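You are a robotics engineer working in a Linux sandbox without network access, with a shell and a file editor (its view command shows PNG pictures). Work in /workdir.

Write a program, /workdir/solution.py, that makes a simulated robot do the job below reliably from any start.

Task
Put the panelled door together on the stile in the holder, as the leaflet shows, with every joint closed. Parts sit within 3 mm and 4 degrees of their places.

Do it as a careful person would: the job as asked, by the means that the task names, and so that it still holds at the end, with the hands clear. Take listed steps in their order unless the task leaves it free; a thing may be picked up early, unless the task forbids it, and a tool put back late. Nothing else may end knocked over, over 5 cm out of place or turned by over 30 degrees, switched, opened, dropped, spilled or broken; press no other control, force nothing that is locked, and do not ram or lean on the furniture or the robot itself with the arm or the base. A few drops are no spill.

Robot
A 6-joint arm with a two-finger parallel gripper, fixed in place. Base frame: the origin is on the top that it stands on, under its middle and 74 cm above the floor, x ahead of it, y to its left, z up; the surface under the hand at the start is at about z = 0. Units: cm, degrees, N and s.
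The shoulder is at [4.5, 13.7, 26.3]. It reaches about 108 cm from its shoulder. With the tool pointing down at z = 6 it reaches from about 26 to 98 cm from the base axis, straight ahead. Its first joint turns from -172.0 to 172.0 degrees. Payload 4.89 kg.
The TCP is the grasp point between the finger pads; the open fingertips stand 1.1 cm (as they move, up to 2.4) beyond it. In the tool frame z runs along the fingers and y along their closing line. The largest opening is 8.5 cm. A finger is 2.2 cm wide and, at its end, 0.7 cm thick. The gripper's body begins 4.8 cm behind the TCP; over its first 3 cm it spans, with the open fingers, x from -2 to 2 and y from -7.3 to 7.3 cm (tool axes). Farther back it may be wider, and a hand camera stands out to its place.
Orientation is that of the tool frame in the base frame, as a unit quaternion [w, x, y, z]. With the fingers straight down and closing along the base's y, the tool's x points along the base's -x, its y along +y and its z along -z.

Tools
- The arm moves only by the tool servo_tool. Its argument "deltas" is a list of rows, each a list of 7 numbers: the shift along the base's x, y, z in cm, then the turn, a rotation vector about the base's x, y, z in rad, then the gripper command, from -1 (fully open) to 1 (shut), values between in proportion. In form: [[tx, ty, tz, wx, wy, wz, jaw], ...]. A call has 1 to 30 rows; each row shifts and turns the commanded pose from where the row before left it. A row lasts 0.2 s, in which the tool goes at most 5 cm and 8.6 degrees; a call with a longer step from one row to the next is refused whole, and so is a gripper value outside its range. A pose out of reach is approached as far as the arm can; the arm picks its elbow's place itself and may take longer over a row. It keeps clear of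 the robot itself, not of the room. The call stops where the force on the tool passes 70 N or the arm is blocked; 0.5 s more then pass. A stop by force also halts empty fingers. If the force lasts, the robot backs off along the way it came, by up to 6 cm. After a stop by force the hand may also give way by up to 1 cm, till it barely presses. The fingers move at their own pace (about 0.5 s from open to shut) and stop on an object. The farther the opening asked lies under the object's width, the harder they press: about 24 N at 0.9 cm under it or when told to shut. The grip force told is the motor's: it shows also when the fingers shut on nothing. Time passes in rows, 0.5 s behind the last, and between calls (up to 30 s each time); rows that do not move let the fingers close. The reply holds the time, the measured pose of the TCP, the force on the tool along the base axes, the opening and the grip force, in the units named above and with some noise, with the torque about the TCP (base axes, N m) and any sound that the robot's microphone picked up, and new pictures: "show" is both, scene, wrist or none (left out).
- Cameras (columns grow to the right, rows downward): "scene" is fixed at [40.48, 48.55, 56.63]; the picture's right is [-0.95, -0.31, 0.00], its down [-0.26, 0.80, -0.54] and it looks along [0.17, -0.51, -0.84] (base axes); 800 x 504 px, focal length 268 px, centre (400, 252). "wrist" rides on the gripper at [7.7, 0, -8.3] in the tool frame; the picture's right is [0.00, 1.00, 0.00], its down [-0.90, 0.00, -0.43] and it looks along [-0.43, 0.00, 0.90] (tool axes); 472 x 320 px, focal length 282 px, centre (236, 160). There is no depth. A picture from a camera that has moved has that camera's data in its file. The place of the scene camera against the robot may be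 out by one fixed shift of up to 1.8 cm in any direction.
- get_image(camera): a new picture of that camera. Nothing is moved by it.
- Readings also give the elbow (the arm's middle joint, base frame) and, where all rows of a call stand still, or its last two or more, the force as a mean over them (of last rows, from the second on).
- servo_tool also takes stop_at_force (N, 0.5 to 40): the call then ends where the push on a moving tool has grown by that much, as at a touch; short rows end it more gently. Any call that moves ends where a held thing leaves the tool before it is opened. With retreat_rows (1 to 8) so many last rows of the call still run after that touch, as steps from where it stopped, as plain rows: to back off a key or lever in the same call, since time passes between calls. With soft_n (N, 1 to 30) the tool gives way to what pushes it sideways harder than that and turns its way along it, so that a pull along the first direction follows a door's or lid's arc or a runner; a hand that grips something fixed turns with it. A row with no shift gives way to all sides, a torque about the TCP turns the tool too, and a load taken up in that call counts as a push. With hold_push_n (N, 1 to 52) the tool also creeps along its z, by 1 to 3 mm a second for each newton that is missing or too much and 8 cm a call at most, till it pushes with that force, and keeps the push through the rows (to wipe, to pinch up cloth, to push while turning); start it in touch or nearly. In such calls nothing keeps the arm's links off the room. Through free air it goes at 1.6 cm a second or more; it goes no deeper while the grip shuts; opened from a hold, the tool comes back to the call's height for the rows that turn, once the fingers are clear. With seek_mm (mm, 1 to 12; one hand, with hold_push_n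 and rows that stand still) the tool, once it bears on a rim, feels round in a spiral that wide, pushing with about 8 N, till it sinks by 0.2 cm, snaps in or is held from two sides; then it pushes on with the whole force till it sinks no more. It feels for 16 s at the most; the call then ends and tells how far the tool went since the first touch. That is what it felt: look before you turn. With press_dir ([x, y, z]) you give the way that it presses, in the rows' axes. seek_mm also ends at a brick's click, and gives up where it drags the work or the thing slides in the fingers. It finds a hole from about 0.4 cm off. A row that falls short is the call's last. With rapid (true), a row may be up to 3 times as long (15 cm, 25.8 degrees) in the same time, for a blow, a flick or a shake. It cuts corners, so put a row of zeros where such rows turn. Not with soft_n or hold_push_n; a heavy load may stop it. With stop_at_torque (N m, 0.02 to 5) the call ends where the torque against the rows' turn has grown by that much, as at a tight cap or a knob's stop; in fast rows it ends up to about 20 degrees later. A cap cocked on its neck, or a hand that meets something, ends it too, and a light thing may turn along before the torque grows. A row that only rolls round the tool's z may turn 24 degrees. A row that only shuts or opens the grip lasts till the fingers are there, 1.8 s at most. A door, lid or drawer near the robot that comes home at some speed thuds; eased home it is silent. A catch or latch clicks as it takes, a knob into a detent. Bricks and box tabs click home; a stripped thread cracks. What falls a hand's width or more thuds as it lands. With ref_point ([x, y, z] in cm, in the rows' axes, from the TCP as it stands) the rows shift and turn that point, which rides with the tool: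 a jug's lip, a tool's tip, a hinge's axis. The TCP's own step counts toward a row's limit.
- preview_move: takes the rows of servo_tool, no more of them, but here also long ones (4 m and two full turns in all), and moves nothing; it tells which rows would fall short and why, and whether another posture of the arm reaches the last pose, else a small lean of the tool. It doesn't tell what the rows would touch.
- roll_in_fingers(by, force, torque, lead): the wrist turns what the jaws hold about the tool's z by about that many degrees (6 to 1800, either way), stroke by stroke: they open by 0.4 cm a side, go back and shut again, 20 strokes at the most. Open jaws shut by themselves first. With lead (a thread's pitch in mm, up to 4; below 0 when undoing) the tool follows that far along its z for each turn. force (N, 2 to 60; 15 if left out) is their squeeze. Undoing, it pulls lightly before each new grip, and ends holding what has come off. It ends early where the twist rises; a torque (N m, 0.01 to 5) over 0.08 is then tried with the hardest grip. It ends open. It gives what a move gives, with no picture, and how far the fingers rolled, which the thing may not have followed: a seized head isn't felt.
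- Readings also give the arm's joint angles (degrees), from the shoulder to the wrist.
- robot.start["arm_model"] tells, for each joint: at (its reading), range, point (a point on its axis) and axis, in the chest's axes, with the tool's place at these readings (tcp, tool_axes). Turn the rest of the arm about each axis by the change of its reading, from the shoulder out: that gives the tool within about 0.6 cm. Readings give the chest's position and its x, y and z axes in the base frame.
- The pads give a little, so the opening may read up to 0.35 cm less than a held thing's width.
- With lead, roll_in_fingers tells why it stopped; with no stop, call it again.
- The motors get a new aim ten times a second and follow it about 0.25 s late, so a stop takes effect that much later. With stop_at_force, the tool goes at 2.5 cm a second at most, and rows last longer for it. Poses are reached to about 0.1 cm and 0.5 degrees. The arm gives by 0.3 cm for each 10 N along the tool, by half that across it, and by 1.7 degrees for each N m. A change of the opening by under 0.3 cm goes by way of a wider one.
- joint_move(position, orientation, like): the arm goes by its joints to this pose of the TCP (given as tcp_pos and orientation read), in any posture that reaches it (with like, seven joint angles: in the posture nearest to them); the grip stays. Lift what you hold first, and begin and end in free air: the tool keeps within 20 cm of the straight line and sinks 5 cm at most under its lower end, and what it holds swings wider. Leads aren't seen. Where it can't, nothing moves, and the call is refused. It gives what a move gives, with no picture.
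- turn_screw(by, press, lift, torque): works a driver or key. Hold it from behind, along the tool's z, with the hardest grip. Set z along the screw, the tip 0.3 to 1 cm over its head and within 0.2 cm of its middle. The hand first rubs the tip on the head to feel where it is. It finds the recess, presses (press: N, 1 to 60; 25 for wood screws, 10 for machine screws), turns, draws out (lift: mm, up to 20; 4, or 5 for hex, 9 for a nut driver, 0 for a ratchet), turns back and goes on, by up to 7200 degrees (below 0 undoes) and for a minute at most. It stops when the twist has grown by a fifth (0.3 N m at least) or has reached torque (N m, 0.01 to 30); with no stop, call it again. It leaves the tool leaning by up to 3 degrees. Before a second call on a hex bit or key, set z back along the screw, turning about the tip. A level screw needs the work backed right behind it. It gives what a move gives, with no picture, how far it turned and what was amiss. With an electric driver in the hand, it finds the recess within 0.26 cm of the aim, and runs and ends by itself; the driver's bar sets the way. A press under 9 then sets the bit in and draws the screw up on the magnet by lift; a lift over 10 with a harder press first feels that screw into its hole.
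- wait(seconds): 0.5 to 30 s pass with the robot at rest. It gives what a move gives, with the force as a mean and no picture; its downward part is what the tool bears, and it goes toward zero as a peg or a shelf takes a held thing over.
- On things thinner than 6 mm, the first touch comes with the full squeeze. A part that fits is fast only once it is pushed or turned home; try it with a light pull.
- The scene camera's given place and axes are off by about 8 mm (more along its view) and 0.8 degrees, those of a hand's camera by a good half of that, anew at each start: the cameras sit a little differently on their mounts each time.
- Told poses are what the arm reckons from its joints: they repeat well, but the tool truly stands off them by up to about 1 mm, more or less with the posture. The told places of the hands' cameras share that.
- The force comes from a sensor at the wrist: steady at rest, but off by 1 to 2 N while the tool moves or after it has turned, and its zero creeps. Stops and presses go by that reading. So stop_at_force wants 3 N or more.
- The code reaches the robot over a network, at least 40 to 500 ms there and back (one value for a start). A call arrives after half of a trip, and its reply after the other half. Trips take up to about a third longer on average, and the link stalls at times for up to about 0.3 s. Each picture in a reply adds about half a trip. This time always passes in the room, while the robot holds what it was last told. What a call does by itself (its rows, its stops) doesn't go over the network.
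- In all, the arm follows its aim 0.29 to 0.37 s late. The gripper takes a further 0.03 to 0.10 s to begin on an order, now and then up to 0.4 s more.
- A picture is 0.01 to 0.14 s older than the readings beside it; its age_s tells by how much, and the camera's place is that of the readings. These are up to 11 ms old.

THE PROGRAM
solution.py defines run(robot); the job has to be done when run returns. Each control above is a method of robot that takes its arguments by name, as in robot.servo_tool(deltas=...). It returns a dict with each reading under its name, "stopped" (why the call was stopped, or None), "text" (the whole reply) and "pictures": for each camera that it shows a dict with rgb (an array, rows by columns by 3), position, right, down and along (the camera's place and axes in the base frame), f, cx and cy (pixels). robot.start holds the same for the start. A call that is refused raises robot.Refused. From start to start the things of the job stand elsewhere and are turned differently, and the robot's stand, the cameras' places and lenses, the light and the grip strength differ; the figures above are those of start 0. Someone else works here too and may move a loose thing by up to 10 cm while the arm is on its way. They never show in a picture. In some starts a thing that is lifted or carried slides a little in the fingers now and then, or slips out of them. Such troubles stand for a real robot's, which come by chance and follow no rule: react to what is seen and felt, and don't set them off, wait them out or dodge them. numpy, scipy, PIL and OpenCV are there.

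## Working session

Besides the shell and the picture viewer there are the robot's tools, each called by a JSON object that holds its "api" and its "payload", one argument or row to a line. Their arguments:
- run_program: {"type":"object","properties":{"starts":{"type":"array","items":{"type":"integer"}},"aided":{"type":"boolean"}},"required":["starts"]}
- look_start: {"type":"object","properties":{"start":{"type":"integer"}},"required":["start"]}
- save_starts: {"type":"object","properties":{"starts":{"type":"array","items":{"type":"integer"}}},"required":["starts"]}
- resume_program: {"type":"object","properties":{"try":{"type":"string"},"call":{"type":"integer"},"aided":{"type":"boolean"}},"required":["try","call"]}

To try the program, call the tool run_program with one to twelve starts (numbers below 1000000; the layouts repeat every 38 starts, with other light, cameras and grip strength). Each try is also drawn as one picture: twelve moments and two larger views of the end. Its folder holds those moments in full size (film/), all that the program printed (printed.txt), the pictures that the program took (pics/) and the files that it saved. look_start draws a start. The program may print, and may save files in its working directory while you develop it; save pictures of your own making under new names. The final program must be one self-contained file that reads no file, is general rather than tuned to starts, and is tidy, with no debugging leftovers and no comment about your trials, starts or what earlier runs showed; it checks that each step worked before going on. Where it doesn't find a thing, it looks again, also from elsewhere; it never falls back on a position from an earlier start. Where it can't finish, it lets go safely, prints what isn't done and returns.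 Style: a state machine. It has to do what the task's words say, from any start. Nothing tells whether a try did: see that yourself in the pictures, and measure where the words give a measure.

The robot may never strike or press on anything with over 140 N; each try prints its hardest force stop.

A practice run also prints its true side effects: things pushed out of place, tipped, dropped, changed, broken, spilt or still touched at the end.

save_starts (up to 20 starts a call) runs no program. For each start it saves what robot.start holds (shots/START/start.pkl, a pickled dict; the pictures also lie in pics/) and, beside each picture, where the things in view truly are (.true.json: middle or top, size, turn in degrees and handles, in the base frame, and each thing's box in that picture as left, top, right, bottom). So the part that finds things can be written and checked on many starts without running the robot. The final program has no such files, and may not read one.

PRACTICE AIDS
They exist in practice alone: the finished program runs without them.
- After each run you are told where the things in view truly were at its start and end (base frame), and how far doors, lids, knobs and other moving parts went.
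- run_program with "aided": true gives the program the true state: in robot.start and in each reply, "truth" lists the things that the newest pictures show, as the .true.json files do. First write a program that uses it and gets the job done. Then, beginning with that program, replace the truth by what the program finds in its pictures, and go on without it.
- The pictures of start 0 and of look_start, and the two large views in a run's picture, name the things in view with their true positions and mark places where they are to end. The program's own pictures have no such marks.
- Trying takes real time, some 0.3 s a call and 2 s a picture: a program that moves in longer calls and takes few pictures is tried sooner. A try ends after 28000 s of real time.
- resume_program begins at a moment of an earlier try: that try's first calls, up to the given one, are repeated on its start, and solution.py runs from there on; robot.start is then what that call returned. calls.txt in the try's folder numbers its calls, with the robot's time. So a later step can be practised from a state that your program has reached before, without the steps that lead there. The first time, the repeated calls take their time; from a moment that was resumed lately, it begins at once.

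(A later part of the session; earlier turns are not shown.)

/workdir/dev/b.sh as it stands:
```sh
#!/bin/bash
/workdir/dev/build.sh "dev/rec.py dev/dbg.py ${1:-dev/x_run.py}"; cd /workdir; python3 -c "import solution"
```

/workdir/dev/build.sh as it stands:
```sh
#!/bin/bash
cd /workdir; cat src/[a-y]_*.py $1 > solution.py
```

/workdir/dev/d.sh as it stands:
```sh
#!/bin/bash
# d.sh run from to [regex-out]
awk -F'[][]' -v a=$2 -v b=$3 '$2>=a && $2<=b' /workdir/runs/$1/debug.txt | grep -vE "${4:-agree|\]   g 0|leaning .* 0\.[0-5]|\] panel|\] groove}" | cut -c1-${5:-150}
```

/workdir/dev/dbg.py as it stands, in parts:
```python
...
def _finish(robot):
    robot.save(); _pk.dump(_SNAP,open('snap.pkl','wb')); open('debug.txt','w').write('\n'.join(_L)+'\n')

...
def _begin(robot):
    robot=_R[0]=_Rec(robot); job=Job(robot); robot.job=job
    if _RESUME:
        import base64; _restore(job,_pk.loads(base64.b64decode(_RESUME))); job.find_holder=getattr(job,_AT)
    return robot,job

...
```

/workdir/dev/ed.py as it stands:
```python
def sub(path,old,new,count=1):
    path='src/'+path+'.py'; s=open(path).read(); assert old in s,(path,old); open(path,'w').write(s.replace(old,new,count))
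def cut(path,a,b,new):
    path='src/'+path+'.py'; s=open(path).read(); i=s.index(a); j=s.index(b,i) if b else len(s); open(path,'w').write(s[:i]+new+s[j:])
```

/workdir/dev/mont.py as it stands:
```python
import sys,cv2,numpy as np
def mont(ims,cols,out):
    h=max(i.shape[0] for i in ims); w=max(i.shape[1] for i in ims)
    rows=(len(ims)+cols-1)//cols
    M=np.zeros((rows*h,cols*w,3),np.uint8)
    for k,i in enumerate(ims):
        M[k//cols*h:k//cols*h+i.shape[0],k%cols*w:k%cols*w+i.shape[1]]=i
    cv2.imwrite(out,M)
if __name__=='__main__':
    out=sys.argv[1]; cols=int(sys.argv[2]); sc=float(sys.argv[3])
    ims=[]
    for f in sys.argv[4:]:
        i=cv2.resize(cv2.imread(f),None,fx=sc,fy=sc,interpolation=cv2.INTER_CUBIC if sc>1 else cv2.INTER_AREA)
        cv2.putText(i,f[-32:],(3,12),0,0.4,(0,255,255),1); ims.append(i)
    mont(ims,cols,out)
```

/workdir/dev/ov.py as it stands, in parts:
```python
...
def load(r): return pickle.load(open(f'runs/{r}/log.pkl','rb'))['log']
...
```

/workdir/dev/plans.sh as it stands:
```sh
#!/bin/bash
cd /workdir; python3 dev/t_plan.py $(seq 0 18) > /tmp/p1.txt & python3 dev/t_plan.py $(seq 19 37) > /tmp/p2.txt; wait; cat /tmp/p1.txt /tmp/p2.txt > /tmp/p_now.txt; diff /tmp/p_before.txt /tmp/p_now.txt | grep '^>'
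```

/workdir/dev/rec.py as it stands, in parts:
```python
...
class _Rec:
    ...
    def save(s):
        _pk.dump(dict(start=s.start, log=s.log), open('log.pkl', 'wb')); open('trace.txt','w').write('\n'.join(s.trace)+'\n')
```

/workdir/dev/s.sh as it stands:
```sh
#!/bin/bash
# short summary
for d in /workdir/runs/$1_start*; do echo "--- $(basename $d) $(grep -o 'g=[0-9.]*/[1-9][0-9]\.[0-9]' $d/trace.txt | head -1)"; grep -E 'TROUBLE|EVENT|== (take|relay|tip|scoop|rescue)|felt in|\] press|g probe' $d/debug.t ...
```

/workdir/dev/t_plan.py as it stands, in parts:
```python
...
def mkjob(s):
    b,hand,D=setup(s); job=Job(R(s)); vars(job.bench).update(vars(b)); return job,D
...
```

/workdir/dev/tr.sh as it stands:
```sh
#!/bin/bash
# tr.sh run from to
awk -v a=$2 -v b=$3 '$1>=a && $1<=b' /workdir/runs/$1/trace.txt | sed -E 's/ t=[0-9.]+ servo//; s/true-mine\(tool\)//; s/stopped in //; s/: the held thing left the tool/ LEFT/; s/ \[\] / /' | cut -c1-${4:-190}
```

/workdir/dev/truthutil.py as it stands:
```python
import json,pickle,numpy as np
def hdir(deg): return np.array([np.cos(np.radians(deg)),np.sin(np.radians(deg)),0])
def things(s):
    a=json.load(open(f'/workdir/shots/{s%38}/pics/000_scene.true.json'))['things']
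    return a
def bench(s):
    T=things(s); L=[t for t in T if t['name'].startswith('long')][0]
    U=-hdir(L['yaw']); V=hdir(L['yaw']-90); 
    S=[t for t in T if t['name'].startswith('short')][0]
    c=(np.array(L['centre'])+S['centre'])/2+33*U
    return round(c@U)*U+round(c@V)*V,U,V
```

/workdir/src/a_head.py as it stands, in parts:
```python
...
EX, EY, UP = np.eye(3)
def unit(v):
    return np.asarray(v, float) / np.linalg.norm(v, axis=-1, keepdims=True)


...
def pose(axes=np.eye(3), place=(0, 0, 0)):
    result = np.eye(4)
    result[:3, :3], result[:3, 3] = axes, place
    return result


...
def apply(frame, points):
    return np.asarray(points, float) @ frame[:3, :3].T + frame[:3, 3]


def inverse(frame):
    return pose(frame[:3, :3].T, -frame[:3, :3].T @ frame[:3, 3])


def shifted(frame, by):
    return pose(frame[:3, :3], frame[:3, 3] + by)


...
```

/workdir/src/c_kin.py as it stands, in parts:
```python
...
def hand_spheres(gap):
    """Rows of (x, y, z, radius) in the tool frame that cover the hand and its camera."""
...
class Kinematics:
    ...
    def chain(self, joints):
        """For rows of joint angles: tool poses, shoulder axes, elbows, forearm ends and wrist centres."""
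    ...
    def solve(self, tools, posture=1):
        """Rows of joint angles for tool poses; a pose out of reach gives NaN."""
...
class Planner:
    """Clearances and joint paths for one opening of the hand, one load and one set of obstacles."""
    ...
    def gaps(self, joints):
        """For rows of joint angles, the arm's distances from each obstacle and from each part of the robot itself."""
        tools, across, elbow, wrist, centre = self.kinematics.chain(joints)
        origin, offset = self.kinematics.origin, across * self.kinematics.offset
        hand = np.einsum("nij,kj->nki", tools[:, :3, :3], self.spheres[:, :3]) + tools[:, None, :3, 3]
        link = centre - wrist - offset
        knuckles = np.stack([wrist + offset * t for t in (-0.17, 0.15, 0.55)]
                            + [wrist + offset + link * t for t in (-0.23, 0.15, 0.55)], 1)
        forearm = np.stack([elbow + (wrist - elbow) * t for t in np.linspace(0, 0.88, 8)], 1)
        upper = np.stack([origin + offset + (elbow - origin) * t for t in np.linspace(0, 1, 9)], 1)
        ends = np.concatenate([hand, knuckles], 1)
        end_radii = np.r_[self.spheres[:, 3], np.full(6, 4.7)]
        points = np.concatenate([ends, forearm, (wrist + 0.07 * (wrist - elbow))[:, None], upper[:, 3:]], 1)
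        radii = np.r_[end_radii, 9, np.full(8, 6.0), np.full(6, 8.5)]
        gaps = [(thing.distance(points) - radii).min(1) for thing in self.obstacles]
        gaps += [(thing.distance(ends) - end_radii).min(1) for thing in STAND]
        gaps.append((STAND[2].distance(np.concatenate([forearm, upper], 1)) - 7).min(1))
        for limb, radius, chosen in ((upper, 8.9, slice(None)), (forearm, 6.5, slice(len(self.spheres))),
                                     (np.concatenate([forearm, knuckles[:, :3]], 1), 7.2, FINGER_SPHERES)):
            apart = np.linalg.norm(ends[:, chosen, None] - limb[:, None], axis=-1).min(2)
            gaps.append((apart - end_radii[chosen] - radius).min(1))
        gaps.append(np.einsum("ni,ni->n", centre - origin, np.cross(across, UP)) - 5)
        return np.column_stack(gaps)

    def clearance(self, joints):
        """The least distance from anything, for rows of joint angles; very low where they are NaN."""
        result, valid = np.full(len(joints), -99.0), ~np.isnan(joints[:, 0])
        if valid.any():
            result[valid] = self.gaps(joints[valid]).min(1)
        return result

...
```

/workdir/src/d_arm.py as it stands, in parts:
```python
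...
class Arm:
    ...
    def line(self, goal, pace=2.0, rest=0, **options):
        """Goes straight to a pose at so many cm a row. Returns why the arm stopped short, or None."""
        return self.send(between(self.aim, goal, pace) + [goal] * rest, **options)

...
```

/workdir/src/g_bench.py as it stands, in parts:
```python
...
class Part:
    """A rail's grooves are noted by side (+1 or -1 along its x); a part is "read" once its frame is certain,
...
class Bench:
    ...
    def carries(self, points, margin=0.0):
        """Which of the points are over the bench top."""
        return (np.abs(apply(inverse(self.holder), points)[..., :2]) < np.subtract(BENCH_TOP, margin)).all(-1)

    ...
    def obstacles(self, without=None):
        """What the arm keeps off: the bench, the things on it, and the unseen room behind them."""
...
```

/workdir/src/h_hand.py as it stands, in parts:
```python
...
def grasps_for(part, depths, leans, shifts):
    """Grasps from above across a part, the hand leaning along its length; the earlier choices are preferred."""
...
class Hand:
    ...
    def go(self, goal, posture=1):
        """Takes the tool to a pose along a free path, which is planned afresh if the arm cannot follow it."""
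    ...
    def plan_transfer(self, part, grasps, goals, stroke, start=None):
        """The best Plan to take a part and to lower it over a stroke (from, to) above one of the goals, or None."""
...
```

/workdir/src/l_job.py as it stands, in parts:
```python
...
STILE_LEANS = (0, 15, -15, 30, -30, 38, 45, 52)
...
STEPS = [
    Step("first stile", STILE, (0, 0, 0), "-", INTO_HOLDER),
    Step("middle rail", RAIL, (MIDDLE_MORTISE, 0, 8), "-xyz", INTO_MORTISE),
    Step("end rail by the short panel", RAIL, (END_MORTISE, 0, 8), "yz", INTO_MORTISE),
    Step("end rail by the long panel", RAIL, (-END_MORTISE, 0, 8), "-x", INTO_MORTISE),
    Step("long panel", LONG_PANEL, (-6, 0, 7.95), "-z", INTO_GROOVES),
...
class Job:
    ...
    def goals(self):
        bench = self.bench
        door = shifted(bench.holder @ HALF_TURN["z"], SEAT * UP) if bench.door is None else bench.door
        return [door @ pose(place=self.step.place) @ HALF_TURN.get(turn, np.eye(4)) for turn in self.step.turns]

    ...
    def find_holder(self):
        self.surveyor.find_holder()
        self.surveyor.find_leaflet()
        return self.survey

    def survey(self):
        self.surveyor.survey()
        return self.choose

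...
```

```bash
cd /workdir && cat > dev/t_close.py <<'E'
import sys
A=sys.argv[1:]; exec(open('dev/t_plan.py').read().split("if __name__")[0])
for s in map(int,A):
    job,D=mkjob(s); b=job.bench; K=job.hand.arm.kinematics
    for st in STEPS[:-1]:
        job.step=st
        if st.name in b.fitted: continue
        c=[p for p in b.loose if p.shape is st.shape]
        b.loose.remove(sorted(c,key=lambda p:p.lies_flat)[0]); b.fitted[st.name]=Part(st.shape,job.goals[0])
    job.step=STEPS[-1]; p=b.loose[0]; out=[]
    for g in grasps_for(p,(1.1,),STILE_LEANS,(0,-2.5,-5,-8,7.5)):
        pl=job.hand.plan_transfer(p,[g],job.goals,(5,2.2))
        if pl: out.append(f"{'t'*int(pl.taking<0)}{'s'*int(pl.setting<0)}x{g.pose[0,3]:.0f}/z{np.degrees(np.arcsin(g.pose[0,2])):.0f}/c{np.sign(g.pose[0,0]):.0f}")
    print(s,apply(inverse(b.holder),p.place).round(0),apply(inverse(b.holder),[0,0,0]).round(0),*out)
E
python3 dev/t_close.py 10 14 18 21 30 32 34
```

```text
10 [-4.  8.  1.] [-47.  30.   0.] sx0/z-15/c-1 sx-2/z-15/c-1 sx-5/z-15/c-1 sx-8/z-15/c-1 sx8/z-15/c-1 sx0/z-15/c1 sx-2/z-15/c1 sx-5/z-15/c1 sx-8/z-15/c1 sx8/z-15/c1 sx1/z-30/c-1 sx-2/z-30/c-1 sx-4/z-30/c-1 sx-7/z-30/c-1 sx1/z-30/c1 sx-2/z-30/c1 sx-4/z-30/c1 sx-7/z-30/c1 sx1/z-38/c-1 sx-2/z-38/c-1 sx-4/z-38/c-1 sx-7/z-38/c-1 sx-2/z-45/c-1 sx-4/z-45/c-1 sx-7/z-45/c-1 sx-1/z-52/c-1
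14 [-9.  9.  1.] [-47.  30.   0.] sx0/z-15/c-1 sx-2/z-15/c-1 sx-5/z-15/c-1 sx-8/z-15/c-1 tsx8/z-15/c-1 sx0/z-15/c1 sx-2/z-15/c1 sx-5/z-15/c1 sx-8/z-15/c1 tsx8/z-15/c1 tsx1/z-30/c-1 sx-2/z-30/c-1 sx-4/z-30/c-1 sx-7/z-30/c-1 tsx1/z-30/c1 sx-2/z-30/c1 sx-4/z-30/c1 sx-7/z-30/c1 tsx1/z-38/c-1 tsx-2/z-38/c-1 sx-4/z-38/c-1 sx-7/z-38/c-1 tsx-2/z-45/c-1 sx-7/z-45/c-1 tsx-1/z-52/c-1 tsx-4/z-52/c-1 sx-7/z-52/c-1
18 [-7. 12.  1.] [-37.  30.   0.] tsx0/z-15/c-1 tsx-2/z-15/c-1 tsx-5/z-15/c-1 sx-8/z-15/c-1 tsx0/z-15/c1 tsx-2/z-15/c1 tsx-5/z-15/c1 sx-8/z-15/c1 tsx-4/z-30/c-1 tsx-7/z-30/c-1 tsx-4/z-30/c1 tsx-7/z-30/c1 tsx-7/z-38/c-1 x-6/z45/c1 x-9/z45/c1
21 [ 4. 11.  1.] [-37.  30.   0.] sx0/z-15/c-1 sx-2/z-15/c-1 sx-5/z-15/c-1 sx-8/z-15/c-1 tsx8/z-15/c-1 sx0/z-15/c1 sx-2/z-15/c1 sx-5/z-15/c1 sx-8/z-15/c1 tsx8/z-15/c1 sx1/z-30/c-1 sx-2/z-30/c-1 sx-4/z-30/c-1 tsx-7/z-30/c-1 sx1/z-30/c1 sx-2/z-30/c1 sx-4/z-30/c1 tsx-7/z-30/c1 sx-2/z-38/c-1 sx-4/z-38/c-1 sx-7/z-38/c-1 x-1/z45/c1 x-6/z45/c1 x-9/z45/c1 sx-7/z-45/c-1 x-9/z52/c1
30 [ 1. 15.  1.] [-47.  30.   0.] sx0/z-15/c-1 sx-2/z-15/c-1 sx-5/z-15/c-1 sx-8/z-15/c-1 sx8/z-15/c-1 sx0/z-15/c1 sx-2/z-15/c1 sx-5/z-15/c1 sx-8/z-15/c1 sx8/z-15/c1 sx1/z-30/c-1 sx-2/z-30/c-1 sx-4/z-30/c-1 sx-7/z-30/c-1 sx1/z-30/c1 sx-2/z-30/c1 sx-4/z-30/c1 sx-7/z-30/c1 sx1/z-38/c-1 sx-2/z-38/c-1 sx-4/z-38/c-1 sx-7/z-38/c-1 sx-2/z-45/c-1 sx-4/z-45/c-1 sx-7/z-45/c-1 x-1/z52/c1 tsx-1/z-52/c-1
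32 [-10.  11.   1.] [-47.  30.   0.] sx0/z-15/c-1 sx-2/z-15/c-1 sx-5/z-15/c-1 sx-8/z-15/c-1 tsx8/z-15/c-1 sx0/z-15/c1 sx-2/z-15/c1 sx-5/z-15/c1 sx-8/z-15/c1 tsx8/z-15/c1 tsx1/z-30/c-1 tsx-2/z-30/c-1 sx-4/z-30/c-1 sx-7/z-30/c-1 tsx1/z-30/c1 tsx-2/z-30/c1 sx-4/z-30/c1 sx-7/z-30/c1 tsx1/z-38/c-1 tsx-2/z-38/c-1 tsx-4/z-38/c-1 sx-7/z-38/c-1 tsx-2/z-45/c-1 tsx-4/z-45/c-1 tsx-7/z-45/c-1 tsx-1/z-52/c-1 tsx-4/z-52/c-1 tsx-7/z-52/c-1
34 [4. 9. 1.] [-47.  30.   0.] sx0/z-15/c-1 sx-2/z-15/c-1 tsx-5/z-15/c-1 sx-8/z-15/c-1 sx8/z-15/c-1 sx0/z-15/c1 sx-2/z-15/c1 tsx-5/z-15/c1 sx-8/z-15/c1 sx8/z-15/c1 sx1/z-30/c-1 sx-2/z-30/c-1 tsx-4/z-30/c-1 tsx-7/z-30/c-1 sx1/z-30/c1 sx-2/z-30/c1 tsx-4/z-30/c1 tsx-7/z-30/c1 sx1/z-38/c-1 sx-2/z-38/c-1 sx-4/z-38/c-1 tsx-7/z-38/c-1 sx-2/z-45/c-1 sx-4/z-45/c-1 sx-7/z-45/c-1 sx-7/z-52/c-1
```

```bash
cd /workdir && python3 - <<'E'
import sys; sys.argv=['x']
exec(open('dev/t_plan.py').read().split("if __name__")[0])
job,D=mkjob(0); b=job.bench; K=job.hand.arm.kinematics
P=Planner(K,b.obstacles()[1:],8.5)
def Q(q1,tilt,z):
    q2=np.degrees(np.arccos((z-26.3+39.2*np.sin(np.radians(tilt)))/42.5)); q3=90+tilt-q2
    return np.array([q1,q2,q3,q2+q3+70,40,0])
for tilt in (85,70,52):
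    print(tilt,[(q1,round(P.clearance(Q(q1,tilt,4)[None])[0],1),bool(b.carries(K.chain(Q(q1,tilt,4))[3][0],5))) for q1 in range(-160,160,10) if P.clearance(Q(q1,tilt,4)[None])[0]>2 and b.carries(K.chain(Q(q1,tilt,4))[3][0],5)], K.chain(Q(0,tilt,4))[0][0][:3,3],Q(0,tilt,4))
E
```

```text
85 [] [66.52171909 31.94192887  8.08615629] [  0.          66.78782399 108.21217601 245.          40.
   0.        ]
70 [] [77.39054628 31.94192887  8.08607504] [  0.          69.99986422  90.00013578 230.          40.
   0.        ]
52 [(50, np.float64(2.1), True)] [89.80432486 31.94192887  8.08585691] [  0.          78.33914969  63.66085031 212.          40.
   0.        ]
```

```bash
cd /workdir && python3 - <<'E'
import sys; sys.argv=['x']
exec(open('dev/t_plan.py').read().split("if __name__")[0])
def Q(q1,tilt,z):
    q2=np.degrees(np.arccos((z-26.3+39.2*np.sin(np.radians(tilt)))/42.5)); q3=90+tilt-q2
    return np.array([q1,q2,q3,min(q2+q3+110,268),70,0])
for s in (0,2,9,17,19,27,36,37,11):
  job,D=mkjob(s); b=job.bench; K=job.hand.arm.kinematics
  P=Planner(K,b.obstacles()[1:],8.5)
  print(s,[(tilt,[q1 for q1 in range(-160,160,5) if P.clearance(Q(q1,tilt,4)[None])[0]>1 and b.carries(K.chain(Q(q1,tilt,4))[3][0],4)]) for tilt in (85,70,52)])
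E
```

```text
0 [(85, [50, 55, 60, 65]), (70, [45, 50, 55, 60]), (52, [45, 50, 55])]
2 [(85, [-5, 0, 5]), (70, [-75, -5, 0, 5]), (52, [0, 5])]
9 [(85, [45, 50, 55]), (70, [50, 55]), (52, [40, 45, 50])]
17 [(85, [95, 100, 105]), (70, [95, 100]), (52, [90, 95, 100])]
19 [(85, [90, 95, 100, 105]), (70, [95, 100]), (52, [95, 100])]
27 [(85, [90, 95, 100, 105]), (70, [95, 100]), (52, [95, 100])]
36 [(85, [-55, 100, 105, 110]), (70, [-55, -50, 85, 90, 95]), (52, [-50, -45])]
37 [(85, [100, 105, 110]), (70, [95, 100, 105]), (52, [90, 95, 100])]
11 [(85, [100, 105, 110]), (70, [100, 105]), (52, [100])]
```

```bash
cd /workdir && cat > dev/x_fore.py <<'E'
def _Q(q1,tilt,z):
    q2=np.degrees(np.arccos((z-26.3+39.2*np.sin(np.radians(tilt)))/42.5)); q3=90+tilt-q2
    return np.array([q1,q2,q3,min(q2+q3+110,265),70,0])
def run(robot):
    robot,job=_begin(robot)
    try:
        job.find_holder(); job.survey(); h=job.hand; K=h.arm.kinematics
        for tilt in (85,70,52):
            h.go(K.chain(_Q(52,tilt,13))[0][0])
            for z in np.arange(10,3,-0.3):
                s=h.arm.line(K.chain(_Q(52,tilt,z))[0][0],pace=0.5,rest=2)
                t=[l for l in h.arm.reading['text'].split('\n') if 'leant' in l or 'reach' in l]
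                if s or t:
                    print(tilt,z,K.chain(h.arm.joints)[3][0].round(2),s,t); break
            else: print(tilt,'none')
            h.arm.line(K.chain(_Q(52,tilt,13))[0][0],pace=1,rest=2)
    finally: _finish(robot)
E
dev/b.sh dev/x_fore.py
```

```text
(no output)
```

{"api": "run_program", "payload": {
  "starts": [0],
  "aided": true
}}

```text
start 0: the program ran to its end; ended at 160 s after 74 calls; force stops 0; side effects: none; picture: runs/044_start0/film.png
truly, at the start (base frame, cm): door stile middle [36.9, 22.9, 1.0], turned -151.0 degrees; end rail middle [63.3, 32.8, 1.0], turned -138.0 degrees; end rail middle [71.7, 47.9, 1.0], turned -160.0 degrees; twin-grooved rail middle [69.6, 37.1, 1.0], turned -136.0 degrees; long walnut panel middle [27.2, -14.5, 8.6], turned -135.0 degrees; short walnut panel middle [20.9, -8.1, 8.6], turned -135.0 degrees; door stile middle [47.4, 12.0, 3.2], turned -135.0 degrees; leaflet middle [79.5, 10.1, 13.3], turned -126.0 degrees
truly, at the end (base frame, cm): door stile middle [36.9, 22.9, 1.0], turned -151.0 degrees; end rail middle [63.3, 32.8, 1.0], turned -138.0 degrees; end rail middle [71.7, 47.9, 1.0], turned -160.0 degrees; twin-grooved rail middle [69.6, 37.1, 1.0], turned -136.0 degrees; long walnut panel middle [27.2, -14.5, 8.6], turned -135.0 degrees; short walnut panel middle [20.9, -8.1, 8.6], turned -135.0 degrees; door stile middle [47.4, 12.0, 3.2], turned -135.0 degrees
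85 6.699999999999992 [31.32 32.53  6.82] None ['the forearm leant on something, up to 70 N']
70 6.699999999999992 [38.17 41.32  6.81] None ['the forearm leant on something, up to 27 N']
52 6.3999999999999915 [46.1  51.51  6.57] None ['the forearm leant on something, up to 25 N']
```

```bash
cd /workdir && python3 - <<'E'
exec(open('dev/ed.py').read())
sub('c_kin','''        radii = np.r_[end_radii, 9, np.full(8, 6.0), np.full(6, 8.5)]''','''        radii = np.r_[end_radii, 9, np.full(7, 6.0), 7.1, np.full(6, 8.5)]''')
sub('c_kin','''(wrist + 0.07 * (wrist - elbow))[:, None]''','''wrist[:, None]''')
E
cat > dev/x_fore.py <<'E'
def _low(K,q):
    tools, across, elbow, wrist, centre = K.chain(q); S=hand_spheres(8.5); offset=across*K.offset
    hand=apply(tools[0],S[:,:3]); link=centre-wrist-offset
    kn=np.vstack([wrist + offset * t for t in (-0.17, 0.15, 0.55)]+[wrist + offset + link * t for t in (-0.23, 0.15, 0.55)]+[wrist])
    z=np.r_[hand[:,2]-S[:,3],kn[:,2]-np.r_[np.full(6,4.7),6.8]]; return int(z.argmin()),z.min(),np.sort(z)[1]-z.min(),unit(link[0])[2]
def _cases(h):
    K=h.arm.kinematics; P=Planner(K,h.bench.obstacles()[1:],8.5); rng=np.random.default_rng(1); C=collections.defaultdict(list)
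    for _ in range(6000):
        q=rng.uniform([30,40,50,-60,20,-170],[65,80,130,270,165,170]); T=K.chain(q)[0][0]; i,z,_,_=_low(K,q)
        qs=K.solve([shifted(T,(d-z)*UP) for d in (-1,2,6)])
        if P.clearance(qs).min()>1.5 and i not in range(8,30) and i!=36 and len(C[i])<3 and h.bench.carries(np.vstack([K.chain(q)[4],T[:3,3]]),5).all(): C[i].append(shifted(T,-z*UP))
    return [(i,T) for i in sorted(C) for T in C[i]]
def run(robot):
    robot,job=_begin(robot)
    try:
        job.find_holder(); job.survey(); h=job.hand; K=h.arm.kinematics
        for i,T in _cases(h):
            try: h.go(shifted(T,5*UP))
            except Trouble as t: print(i,t); continue
            h.arm.line(shifted(T,3*UP),rest=3); F=h.arm.force
            for z in np.arange(2.6,-1.5,-0.3):
                s=h.arm.line(shifted(T,z*UP),pace=0.5,rest=2)
                t=[l for l in h.arm.reading['text'].split('\n') if 'leant' in l or 'reach' in l]
                if s or t or np.linalg.norm(h.arm.force-F)>5:
                    print(i,np.round(_low(K,h.arm.joints),1),T[2,:3].round(1),s,t); break
            else: print(i,'none',T[2,:3].round(1))
            h.arm.line(shifted(T,5*UP),pace=1,rest=1)
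    finally: _finish(robot)
E
python3 - <<'E'
import sys; sys.argv=['x']
exec(open('/workdir/dev/t_plan.py').read().split("if __name__")[0]); exec(open('dev/x_fore.py').read())
job,D=mkjob(0); print([i for i,T in _cases(job.hand)])
E
dev/b.sh dev/x_fore.py
```

```text
[4, 4, 4, 5, 5, 5, 7, 7, 7, 33, 33, 33]
```

{"api": "run_program", "payload": {
  "starts": [0],
  "aided": true
}}

```text
start 0: the program ran to its end; ended at 437 s after 222 calls; force stops 0; side effects: none; picture: runs/045_start0/film.png
truly, at the start (base frame, cm): door stile middle [36.9, 22.9, 1.0], turned -151.0 degrees; end rail middle [63.3, 32.8, 1.0], turned -138.0 degrees; end rail middle [71.7, 47.9, 1.0], turned -160.0 degrees; twin-grooved rail middle [69.6, 37.1, 1.0], turned -136.0 degrees; long walnut panel middle [27.2, -14.5, 8.6], turned -135.0 degrees; short walnut panel middle [20.9, -8.1, 8.6], turned -135.0 degrees; door stile middle [47.4, 12.0, 3.2], turned -135.0 degrees; leaflet middle [79.5, 10.1, 13.3], turned -126.0 degrees
truly, at the end (base frame, cm): door stile middle [36.9, 22.9, 1.0], turned -151.0 degrees; end rail middle [63.3, 32.8, 1.0], turned -138.0 degrees; end rail middle [71.7, 47.9, 1.0], turned -160.0 degrees; twin-grooved rail middle [69.6, 37.1, 1.0], turned -136.0 degrees; long walnut panel middle [27.2, -14.5, 8.6], turned -135.0 degrees; short walnut panel middle [20.9, -8.1, 8.6], turned -135.0 degrees; door stile middle [47.4, 12.0, 3.2], turned -135.0 degrees
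4 [ 4.  -1.2  2.8 -0.8] [-0.8 -0.2  0.6] None ['the wrist leant on something, up to 39 N']
4 [ 4.  -1.   1.6 -0.9] [0.9 0.  0.4] None ['the wrist leant on something, up to 24 N']
4 none [ 0.  -0.5  0.9]
5 none [-0.8 -0.6 -0.1]
5 none [-1.  -0.2  0. ]
5 none [-0.7 -0.7 -0.2]
7 [ 7.  -0.2  0.8 -1. ] [ 0.9 -0.3 -0.2] None []
7 [ 7.  -0.6  1.6 -1. ] [ 1.  -0.1 -0.2] None []
7 [ 7.  -0.9  0.8 -1. ] [0.9 0.5 0.1] None []
33 [33.  -0.4  0.2  1. ] [ 0.3 -0.9 -0.2] None ['the forearm leant on something, up to 21 N']
33 [33.  -0.4  0.2  1. ] [ 1.  -0.3 -0. ] None ['the forearm leant on something, up to 18 N']
33 [33.  -0.5  0.2  1. ] [-0.9 -0.3 -0. ] None ['the forearm leant on something, up to 8 N']
```

```bash
cd /workdir && dev/plans.sh; python3 dev/t_close.py 14 32 34 | tr ' ' '\n' | grep -v '^t*s' | tr '\n' ' '
```

```text
> 2 : 1 5 4 1 2 8@-4 | 1 7 NONE
> 7 : 1 1 6 1 1 5 8@-3 | 1 5 1
> 22 : 1 1 5 1 1 2 8@-4 | 1 7 1
> 23 : 1 6 2 1 2 9@-4 | 1 7 1
> 32 : 1 6 1 1 2 s10@-2 | 1 7 1
> 34 : 0 1 5 1 1 2 s10@-2 | 1 7 1
14 [-9.  9.  1.] [-47.  30.   0.] x-4/z52/c1 x-6/z52/c1 x6/z52/c1 32 [-10.  11.   1.] [-47.  30.   0.] x-6/z52/c1 34 [4. 9. 1.] [-47.  30.   0.] 
```

```bash
cd /workdir && cp /tmp/p_now.txt /tmp/p_before.txt; dev/b.sh
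```

```text
(no output)
```

{"api": "run_program", "payload": {
  "starts": [27,28,29,30,31,32,33,34,35,37],
  "aided": true
}}

```text
start 27: the program ran to its end; ended at 1205 s after 623 calls; force stops 0; side effects: none; picture: runs/046_start27/film.png
truly, at the start (base frame, cm): door stile middle [17.3, 47.6, 1.0], turned -73.0 degrees; end rail middle [18.6, 72.3, 1.0], turned -86.0 degrees; end rail middle [24.9, 88.9, 1.0], turned -105.0 degrees; twin-grooved rail middle [25.9, 79.8, 1.0], turned -83.0 degrees; long walnut panel middle [34.5, 14.0, 8.6], turned -90.0 degrees; short walnut panel middle [25.5, 14.0, 8.6], turned -90.0 degrees; door stile middle [30.0, 47.0, 3.2], turned -90.0 degrees
truly, at the end (base frame, cm): door stile middle [30.0, 47.0, 19.2], turned -90.0 degrees; end rail middle [30.0, 31.6, 11.2], turned 90.0 degrees; end rail middle [30.0, 62.5, 11.2], turned -90.0 degrees; twin-grooved rail middle [30.0, 43.5, 11.2], turned -90.0 degrees; long walnut panel middle [30.0, 52.9, 11.2], turned -90.0 degrees; short walnut panel middle [30.0, 37.6, 11.2], turned -90.0 degrees; door stile middle [30.0, 47.0, 3.2], turned -90.0 degrees; leaflet middle [53.1, 82.9, 13.3], turned -84.0 degrees
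take: the rail slipped out of the fingers
join: the short panel slipped out of the fingers
The door is together, and every joint was felt closed.

start 28: the program ran to its end; ended at 511 s after 241 calls; force stops 0; side effects: none; picture: runs/046_start28/film.png
truly, at the start (base frame, cm): door stile middle [13.4, 40.4, 1.0], turned -99.0 degrees; end rail middle [28.4, 72.5, 1.0], turned -101.0 degrees; end rail middle [18.6, 89.1, 1.0], turned -77.0 degrees; twin-grooved rail middle [21.9, 80.0, 1.0], turned -91.0 degrees; long walnut panel middle [29.5, 14.0, 8.6], turned -90.0 degrees; short walnut panel middle [20.5, 14.0, 8.6], turned -90.0 degrees; door stile middle [32.9, 48.4, 2.0], turned 95.0 degrees
truly, at the end (base frame, cm): door stile middle [13.4, 40.4, 1.0], turned -99.0 degrees; end rail middle [28.4, 72.5, 1.0], turned -101.0 degrees; end rail middle [18.6, 89.1, 1.0], turned -77.0 degrees; twin-grooved rail middle [21.9, 80.0, 1.0], turned -91.0 degrees; long walnut panel middle [29.5, 14.0, 8.6], turned -90.0 degrees; short walnut panel middle [20.5, 14.0, 8.6], turned -90.0 degrees; door stile middle [32.9, 48.4, 2.0], turned 95.0 degrees
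find_holder: the holder was not found
find_holder: the holder was not found
find_holder: the holder was not found
find_holder: the holder was not found
find_holder: the holder was not found
find_holder: the holder was not found
find_holder: the holder was not found
find_holder: the holder was not found
find_holder: the holder was not found
find_holder: the holder was not found
find_holder: the holder was not found
find_holder: the holder was not found
find_holder: the holder was not found
find_holder: the holder was not found
find_holder: the holder was not found
find_holder: the holder was not found
Not done: first stile, middle rail, end rail by the short panel, end rail by the long panel, long panel, short panel, closing stile.

start 29: the program ran to its end; ended at 1392 s after 683 calls; force stops 0; side effects: none; picture: runs/046_start29/film.png
truly, at the start (base frame, cm): door stile middle [19.0, 45.1, 1.0], turned -95.0 degrees; end rail middle [24.8, 67.7, 1.0], turned -91.0 degrees; end rail middle [23.4, 83.0, 1.0], turned -99.0 degrees; twin-grooved rail middle [24.4, 73.9, 1.0], turned -85.0 degrees; long walnut panel middle [34.5, 9.0, 8.6], turned -90.0 degrees; short walnut panel middle [25.5, 9.0, 8.6], turned -90.0 degrees; door stile middle [39.9, 42.5, 2.0], turned 81.0 degrees; leaflet middle [57.5, 64.4, 13.3], turned -91.0 degrees
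truly, at the end (base frame, cm): door stile middle [30.0, 41.9, 19.2], turned -90.0 degrees; end rail middle [30.0, 26.5, 11.2], turned 90.0 degrees; end rail middle [30.0, 57.5, 11.2], turned -90.0 degrees; twin-grooved rail middle [30.0, 38.5, 11.2], turned 90.0 degrees; long walnut panel middle [30.0, 48.0, 11.2], turned -90.0 degrees; short walnut panel middle [30.0, 32.5, 11.2], turned -90.0 degrees; door stile middle [30.0, 42.0, 3.2], turned -90.0 degrees; leaflet middle [57.5, 64.4, 13.3], turned -91.0 degrees
take: stopped in row 9: the force on the tool changed by as much as was asked; the commanded pose now lies on the row's line, as far along as the tool got
take: the stile slipped out of the fingers
The door is together, and every joint was felt closed.

start 30: the program ran to its end; ended at 1442 s after 725 calls; force stops 0; side effects: none; picture: runs/046_start30/film.png
truly, at the start (base frame, cm): door stile middle [47.9, -14.6, 1.0], turned 175.0 degrees; end rail middle [71.2, -32.9, 1.0], turned 179.0 degrees; end rail middle [89.7, -18.2, 1.0], turned 171.0 degrees; twin-grooved rail middle [79.0, -31.1, 1.0], turned -173.0 degrees; long walnut panel middle [14.0, -34.5, 8.6], turned 180.0 degrees; short walnut panel middle [14.0, -25.5, 8.6], turned 180.0 degrees; door stile middle [34.3, -42.2, 2.0], turned -2.0 degrees
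truly, at the end (base frame, cm): door stile middle [47.1, -30.1, 19.2], turned -180.0 degrees; end rail middle [62.6, -30.0, 11.2], turned -180.0 degrees; end rail middle [31.6, -30.1, 11.2], turned 0.0 degrees; twin-grooved rail middle [43.6, -30.0, 11.2], turned -180.0 degrees; long walnut panel middle [53.2, -30.0, 11.2], turned -180.0 degrees; short walnut panel middle [37.7, -30.0, 11.2], turned -180.0 degrees; door stile middle [47.1, -30.0, 3.2], turned -180.0 degrees; leaflet middle [77.9, -56.5, 13.3], turned 179.0 degrees
join: the rail slipped out of the fingers
join: the rail slipped out of the fingers
take: the stile slipped out of the fingers
join: the stile slipped out of the fingers
join: the stile slipped out of the fingers
The door is together, and every joint was felt closed.

start 31: the program ran to its end; ended at 1206 s after 605 calls; force stops 0; side effects: none; picture: runs/046_start31/film.png
truly, at the start (base frame, cm): door stile middle [16.0, 50.5, 1.0], turned -80.0 degrees; end rail middle [27.2, 73.3, 1.0], turned -90.0 degrees; end rail middle [24.8, 89.0, 1.0], turned -82.0 degrees; twin-grooved rail middle [28.7, 79.5, 1.0], turned -90.0 degrees; long walnut panel middle [34.5, 14.0, 8.6], turned -90.0 degrees; short walnut panel middle [25.5, 14.0, 8.6], turned -90.0 degrees; door stile middle [30.0, 47.0, 3.2], turned -90.0 degrees
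truly, at the end (base frame, cm): door stile middle [30.0, 47.0, 19.2], turned -90.0 degrees; end rail middle [30.0, 31.6, 11.2], turned 90.0 degrees; end rail middle [30.0, 62.5, 11.2], turned -90.0 degrees; twin-grooved rail middle [30.0, 43.6, 11.2], turned -90.0 degrees; long walnut panel middle [30.0, 53.0, 11.2], turned -90.0 degrees; short walnut panel middle [30.0, 37.6, 11.2], turned -90.0 degrees; door stile middle [30.0, 47.0, 3.2], turned -90.0 degrees; leaflet middle [54.7, 77.2, 13.3], turned -84.0 degrees
take: the stile slipped out of the fingers
The door is together, and every joint was felt closed.

start 32: the program ran to its end; ended at 1127 s after 568 calls; force stops 0; side effects: none; picture: runs/046_start32/film.png
truly, at the start (base frame, cm): door stile middle [37.5, -18.6, 1.0], turned 175.0 degrees; end rail middle [72.6, -22.7, 1.0], turned 178.0 degrees; end rail middle [91.5, -21.5, 1.0], turned 155.0 degrees; twin-grooved rail middle [80.9, -29.4, 1.0], turned 169.0 degrees; long walnut panel middle [14.0, -34.5, 8.6], turned -180.0 degrees; short walnut panel middle [14.0, -25.5, 8.6], turned -180.0 degrees; door stile middle [47.0, -30.0, 3.2], turned -180.0 degrees
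truly, at the end (base frame, cm): door stile middle [47.0, -30.0, 19.2], turned 180.0 degrees; end rail middle [31.6, -30.0, 11.2], turned 0.0 degrees; end rail middle [62.6, -30.0, 11.2], turned 180.0 degrees; twin-grooved rail middle [43.6, -30.0, 11.2], turned 180.0 degrees; long walnut panel middle [53.1, -30.0, 11.2], turned 180.0 degrees; short walnut panel middle [37.7, -30.1, 11.2], turned 180.0 degrees; door stile middle [47.1, -30.0, 3.2], turned 180.0 degrees; leaflet middle [82.6, -52.8, 13.3], turned -170.0 degrees
take: the stile slipped out of the fingers
The door is together, and every joint was felt closed.

start 33: the program ran to its end; ended at 1165 s after 572 calls; force stops 0; side effects: none; picture: runs/046_start33/film.png
truly, at the start (base frame, cm): door stile middle [33.4, 9.6, 1.0], turned -137.0 degrees; end rail middle [67.4, 22.5, 1.0], turned -138.0 degrees; end rail middle [77.7, 37.0, 1.0], turned -115.0 degrees; twin-grooved rail middle [70.9, 30.8, 1.0], turned -142.0 degrees; long walnut panel middle [27.2, -21.6, 8.6], turned -135.0 degrees; short walnut panel middle [20.9, -15.2, 8.6], turned -135.0 degrees; door stile middle [47.4, 4.9, 3.2], turned -135.0 degrees; leaflet middle [79.5, 3.8, 13.3], turned -140.0 degrees
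truly, at the end (base frame, cm): door stile middle [47.5, 4.9, 19.2], turned -135.0 degrees; end rail middle [58.4, 15.9, 11.2], turned -135.0 degrees; end rail middle [36.5, -6.0, 11.2], turned 45.0 degrees; twin-grooved rail middle [45.0, 2.4, 11.2], turned 45.0 degrees; long walnut panel middle [51.6, 9.1, 11.2], turned -135.0 degrees; short walnut panel middle [40.8, -1.7, 11.2], turned 45.0 degrees; door stile middle [47.4, 4.9, 3.2], turned -135.0 degrees; leaflet middle [79.5, 3.8, 13.3], turned -140.0 degrees
The door is together, and every joint was felt closed.

start 34: the program ran to its end; ended at 1376 s after 646 calls; force stops 0; side effects: none; picture: runs/046_start34/film.png
truly, at the start (base frame, cm): door stile middle [51.0, -20.9, 1.0], turned -175.0 degrees; end rail middle [73.9, -24.3, 1.0], turned -180.0 degrees; end rail middle [87.8, -28.8, 1.0], turned 174.0 degrees; twin-grooved rail middle [80.3, -30.3, 1.0], turned 180.0 degrees; long walnut panel middle [14.0, -34.5, 8.6], turned 180.0 degrees; short walnut panel middle [14.0, -25.5, 8.6], turned 180.0 degrees; door stile middle [35.0, -41.9, 2.0], turned -175.0 degrees; leaflet middle [77.5, -53.0, 13.3], turned -172.0 degrees
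truly, at the end (base frame, cm): door stile middle [47.0, -30.1, 19.2], turned -180.0 degrees; end rail middle [62.5, -30.1, 11.2], turned 180.0 degrees; end rail middle [31.5, -30.1, 11.2], turned 0.0 degrees; twin-grooved rail middle [43.5, -30.1, 11.2], turned -180.0 degrees; long walnut panel middle [53.0, -30.0, 11.2], turned -180.0 degrees; short walnut panel middle [37.6, -30.0, 11.2], turned -180.0 degrees; door stile middle [47.0, -30.0, 3.2], turned 180.0 degrees; leaflet middle [77.5, -53.0, 13.3], turned -172.0 degrees
take: the rail slipped out of the fingers
The door is together, and every joint was felt closed.

start 35: the program ran to its end; ended at 1046 s after 536 calls; force stops 0; side effects: none; picture: runs/046_start35/film.png
truly, at the start (base frame, cm): door stile middle [20.8, 34.0, 1.0], turned -94.0 degrees; end rail middle [27.6, 58.4, 1.0], turned -90.0 degrees; end rail middle [26.5, 75.4, 1.0], turned -89.0 degrees; twin-grooved rail middle [23.5, 68.0, 1.0], turned -87.0 degrees; long walnut panel middle [34.5, -1.0, 8.6], turned -90.0 degrees; short walnut panel middle [25.5, -1.0, 8.6], turned -90.0 degrees; door stile middle [30.0, 32.0, 3.2], turned -90.0 degrees
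truly, at the end (base frame, cm): door stile middle [30.0, 32.0, 19.2], turned -90.0 degrees; end rail middle [30.0, 16.6, 11.2], turned 90.0 degrees; end rail middle [30.0, 47.6, 11.2], turned -90.0 degrees; twin-grooved rail middle [30.0, 28.6, 11.2], turned 90.0 degrees; long walnut panel middle [30.0, 38.1, 11.2], turned -90.0 degrees; short walnut panel middle [30.0, 22.6, 11.2], turned 90.0 degrees; door stile middle [30.0, 32.1, 3.2], turned -90.0 degrees; leaflet middle [53.0, 68.1, 13.3], turned -87.0 degrees
The door is together, and every joint was felt closed.

start 37: the program ran to its end; ended at 1026 s after 530 calls; force stops 0; side effects: none; picture: runs/046_start37/film.png
truly, at the start (base frame, cm): door stile middle [11.1, 43.3, 1.0], turned -103.0 degrees; end rail middle [24.2, 72.4, 1.0], turned -102.0 degrees; end rail middle [14.5, 87.7, 1.0], turned -81.0 degrees; twin-grooved rail middle [24.0, 80.5, 1.0], turned -89.0 degrees; long walnut panel middle [29.5, 14.0, 8.6], turned -90.0 degrees; short walnut panel middle [20.5, 14.0, 8.6], turned -90.0 degrees; door stile middle [25.0, 47.0, 3.2], turned -90.0 degrees
truly, at the end (base frame, cm): door stile middle [25.1, 47.1, 19.2], turned -90.0 degrees; end rail middle [25.1, 31.6, 11.2], turned 90.0 degrees; end rail middle [25.1, 62.6, 11.2], turned -90.0 degrees; twin-grooved rail middle [25.1, 43.6, 11.2], turned -90.0 degrees; long walnut panel middle [25.0, 53.2, 11.2], turned -90.0 degrees; short walnut panel middle [25.1, 37.7, 11.2], turned -90.0 degrees; door stile middle [25.0, 47.1, 3.2], turned -90.0 degrees; leaflet middle [48.2, 74.3, 13.3], turned -81.0 degrees
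The door is together, and every joint was felt closed.
```

```bash
cd /workdir; dev/s.sh 046 500; grep -l leant runs/046*/trace.txt; tail -qn1 runs/046*/printed.txt
```

```text
--- 046_start27 g=0.0/17.5
p0.03 p0.03 p0.03 [64] middle rail p0.02 [111] e short panel p0.02 [157] e long panel [169] TROUBLE the rail slipped out of the fingers [186] e long panel p0.04 [233] long panel f0 f0 p0.05 [320] short panel [331] EVENT ['stopped in row 3: the held thing left the tool'] [331] TROUBLE the short panel slipped out of the fingers [350] short panel f0 f2 p0.1 [453] closing stile f7 f0 f1 p1.23 w w w p0.04 p0.03 p0.03 

--- 046_start28 
[19] TROUBLE the holder was not found [37] TROUBLE the holder was not found [52] TROUBLE the holder was not found [66] TROUBLE the holder was not found [81] TROUBLE the holder was not found [95] TROUBLE the holder was not found [110] TROUBLE the holder was not found [124] TROUBLE the holder was not found [139] TROUBLE the holder was not found [153] TROUBLE the holder was not found [168] TROUBLE the holder was not found [182] TROUBLE the holder was not found [197] TROUBLE the holder was not found

--- 046_start29 g=2.0/25.5
[34] first stile p0.1 p0.1 p0.1 [107] middle rail [115] TROUBLE stopped in row 9: the force on the tool changed by as much as was asked; the commanded pose now lies on the row's line, as far along as the tool got [132] middle rail p0.08 [178] e short panel p0.08 [226] e long panel p0.05 [274] long panel f0 f0 p0.13 [361] short panel f7 f0 p0.1 [501] closing stile [512] TROUBLE the stile slipped out of the fingers [527] closing stile f6 f0 f0 p1.27 w p0.09 p0.08 p0.05 

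--- 046_start30 g=2.0/25.5
[34] first stile p0.01 p0.03 p0.03 [116] middle rail p0.02 [160] e short panel [172] EVENT ['stopped in row 9: the held thing left the tool'] [172] TROUBLE the rail slipped out of the fingers [189] e short panel [201] EVENT ['heard: thud', 'stopped in row 11: the held thing left the tool'] [201] TROUBLE the rail slipped out of the fingers [218] e short panel p0.01 [262] e long panel p0.03 [315] long panel f0 f2 p0.06 [415] short panel f0 f0 p0.05 [505] closing stile [516] TROUBLE the stile slipp

--- 046_start31 g=0.0/32.0
p0.06 p0.06 p0.04 [64] middle rail p0.06 [116] e short panel p0.08 [180] e long panel p0.05 [231] long panel f0 f0 p0.11 [318] short panel f0 f0 p0.12 [408] closing stile [419] EVENT ['stopped in row 3: the held thing left the tool'] [419] TROUBLE the stile slipped out of the fingers [434] closing stile f7 f0 f1 p1.26 w w w p0.05 p0.08 p0.06 

--- 046_start32 g=0.0/30.9
p-0.06 p-0.01 p-0.05 [66] middle rail p-0.05 [110] e short panel p-0.02 [155] e long panel p-0.05 [207] long panel f0 f0 p0.0 [295] short panel f0 f0 p0.01 [383] closing stile [394] TROUBLE the stile slipped out of the fingers [410] closing stile f5 f0 f0 p1.18 w p-0.03 p-0.02 p-0.06 

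--- 046_start33 g=0.0/32.5
p0.03 p0.03 p0.04 [64] middle rail p0.06 [110] e short panel p0.05 [157] e long panel p0.07 [207] long panel f0 f0 p0.12 [294] short panel f1 f1 p0.08 [398] closing stile f5 f0 f2 p1.24 w w w p0.07 p0.05 p0.05 

--- 046_start34 g=2.01/24.2
[48] first stile p0.04 p0.03 p0.02 [127] middle rail p0.04 [172] e short panel [183] TROUBLE the rail slipped out of the fingers [214] e short panel p0.03 [275] e long panel p0.05 [326] long panel f0 f0 p0.09 [414] short panel f0 f0 p0.07 [505] closing stile f6 f0 f0 p0.04 p0.03 p0.05 

--- 046_start35 g=0.0/23.6
p0.06 p0.06 p0.07 [64] middle rail p0.08 [108] e short panel p0.07 [155] e long panel p0.09 [204] long panel f0 f0 p0.12 [291] short panel f0 f0 p0.13 [384] closing stile f5 f0 f0 p1.28 w p0.07 p0.07 p0.08 

--- 046_start37 g=0.0/31.8
p0.07 p0.06 p0.04 [66] middle rail p0.07 [110] e short panel p0.04 [154] e long panel p0.06 [203] long panel f0 f0 p0.11 [290] short panel f0 f0 p0.11 [383] closing stile f6 f0 f2 p0.07 p0.05 p0.06 

The door is together, and every joint was felt closed.
Not done: first stile, middle rail, end rail by the short panel, end rail by the long panel, long panel, short panel, closing stile.
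The door is together, and every joint was felt closed.
The door is together, and every joint was felt closed.
The door is together, and every joint was felt closed.
The door is together, and every joint was felt closed.
The door is together, and every joint was felt closed.
The door is together, and every joint was felt closed.
The door is together, and every joint was felt closed.
The door is together, and every joint was felt closed.
```

```bash
cd /workdir && dev/d.sh 046_start28 0 40; dev/d.sh 046_start29 100 135; dev/tr.sh 046_start29 108 117; cat dev/ov.py
```

```text
[0] == find_holder 
[2] holder None 0.66
[4] holder 0 0.55
[8] holder 65 0.57
[13] holder 130 0.29
[19] TROUBLE the holder was not found
[19] == recover 
[19] == find_holder 
[21] holder None 0.67
[27] holder 130 0.53
[31] holder -130 0.59
[35] holder 180 0.55
[37] TROUBLE the holder was not found
[37] == recover 
[37] == find_holder 
[39] holder None 0.51
[101] look at rail 0.93 [0.07,-0.07,0,0,0,0.1]
[103] look at rail 0.88 [0.09,-0.13,0,0,0,0.05]
[105] look at rail 0.84 [-0.07,0.21,0,0,0,0.18]
[107] look at rail 0.84 [-0.06,0.18,0,0,0,0.16]
[107] == take middle rail 1.26 1.0 1.0 [0,-0.71,-0.71]
[110] look at rail 1.0 [0.12,-0.15,0,0,0,-0.04]
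[115] TROUBLE stopped in row 9: the force on the tool changed by as much as was asked; the commanded pose now lies on the row's line, as far along as 
[115] == recover middle rail
[117] == survey middle rail
[130] parts ('long panel', [34.5, 9.1, 8.4]) ('short panel', [25.5, 9.1, 8.4]) ('stile', [19.0, 45.2, 0.8]) ('rail', [24.7, 67.9, 0.8]) ('rail', [16.2
[130] == choose middle rail
[132] look at rail 0.94 [0.01,-0.12,0,0,0,0.18]
[132] == take middle rail 1.31 1.0 1.0 [0,-0.71,-0.71]
[134] look at rail 1.0 [0.09,0.03,0,0,0,0.05]
108 30 p=[23.97,77.27,8.27] F=[-13.2,0.8,-5.6] M=[-0.45,-2.19,0.11] g=8.53/0.0  
109 14 p=[23.43,74.16,9.92] F=[-15.0,1.5,-7.3] M=[-0.41,-2.38,-0.1] g=8.53/0.0  
110 get_image {'camera': 'wrist'}
111 4 p=[23.44,74.16,9.91] F=[-14.7,1.7,-7.3] M=[-0.45,-2.34,-0.13] g=4.99/0.0  
112 5 p=[23.55,73.99,4.96] F=[-15.3,0.2,-7.1] M=[-0.31,-2.4,0.05] g=4.99/0.1  
113 2 p=[23.6,73.9,4.92] F=[-14.7,1.2,-7.1] M=[-0.39,-2.36,-0.04] g=4.99/0.1  
114 2 p=[23.58,73.91,4.91] F=[-15.5,0.8,-6.4] M=[-0.38,-2.35,-0.03] g=4.99/0.1  
115 9 [6] p=[23.64,73.95,3.0] F=[0.2,-0.9,2.2] M=[0.12,0.04,0.07] g=5.05/0.2 ['row 9: force'] 
116 4 p=[23.65,73.95,2.98] F=[0.9,-0.3,2.4] M=[0.1,-0.02,0.0] g=6.03/0.5  
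117 7 p=[19.31,73.62,7.12] F=[0.4,0.5,-0.2] M=[-0.02,0.02,-0.03] g=6.03/0.0  
import sys,pickle,glob
sys.path.insert(0,'dev')
exec(''.join(open(f).read() for f in sorted(glob.glob('src/[a-y]_*.py')))+open('dev/dbg.py').read())
from mont import mont
import truthutil as tu
def load(r): return pickle.load(open(f'runs/{r}/log.pkl','rb'))['log']
def toolof(e): return pose(Rotation.from_quat(np.roll(e['last']["orientation"],-1)).as_matrix(),e['last']["tcp_pos"])
def viewof(e):
    tool,gap=toolof(e),e['last']['finger_gap']
    f=[box([0,s*(gap/2+1),fingertip(gap)-5],[1.2,1,5.1]).placed(tool) for s in (1,-1)]
    return View(e['pic'],e['mount'],f)
def draw(view,shape,frame,z=4,reach=3,lit=False,size=(140,110),label='',centre=None,marks=True):
    m=Match(view,shape,frame,reach,lit=lit)
    c=view.project(frame[:3,3]) if centre is None else np.array(centre); o=c-np.array(size)/2
    M=np.array([[z,0,-z*o[0]],[0,z,-z*o[1]]],float)
    im=cv2.warpAffine(view.rgb[...,::-1].astype(np.uint8),M,(int(size[0]*z),int(size[1]*z)),flags=cv2.INTER_CUBIC)
    if marks:
      for p,q,f in zip(view.project(apply(frame,m.edges['point'])),m.pixels+m.normals*m.offsets[:,None],m.found):
        cv2.circle(im,tuple(((p-o)*z).round().astype(int).tolist()),1,(0,255,0) if f else (0,0,255),-1)
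        if f: cv2.circle(im,tuple(((q-o)*z).round().astype(int).tolist()),1,(255,0,0),-1)
    cv2.putText(im,label,(3,12),0,.45,(0,255,255),1)
    return im
```

```bash
cd /workdir && python3 - <<'E'
exec(open('dev/ov.py').read())
L=load('046_start28')
ims=[cv2.resize(np.asarray(e['pic']['rgb'],np.uint8),(472,320)) for e in L[:9]]
from PIL import Image
Image.fromarray(np.vstack([np.hstack(ims[i:i+3]) for i in (0,3,6)])).save('view/a.png')
E
```

```text
(no output)
```

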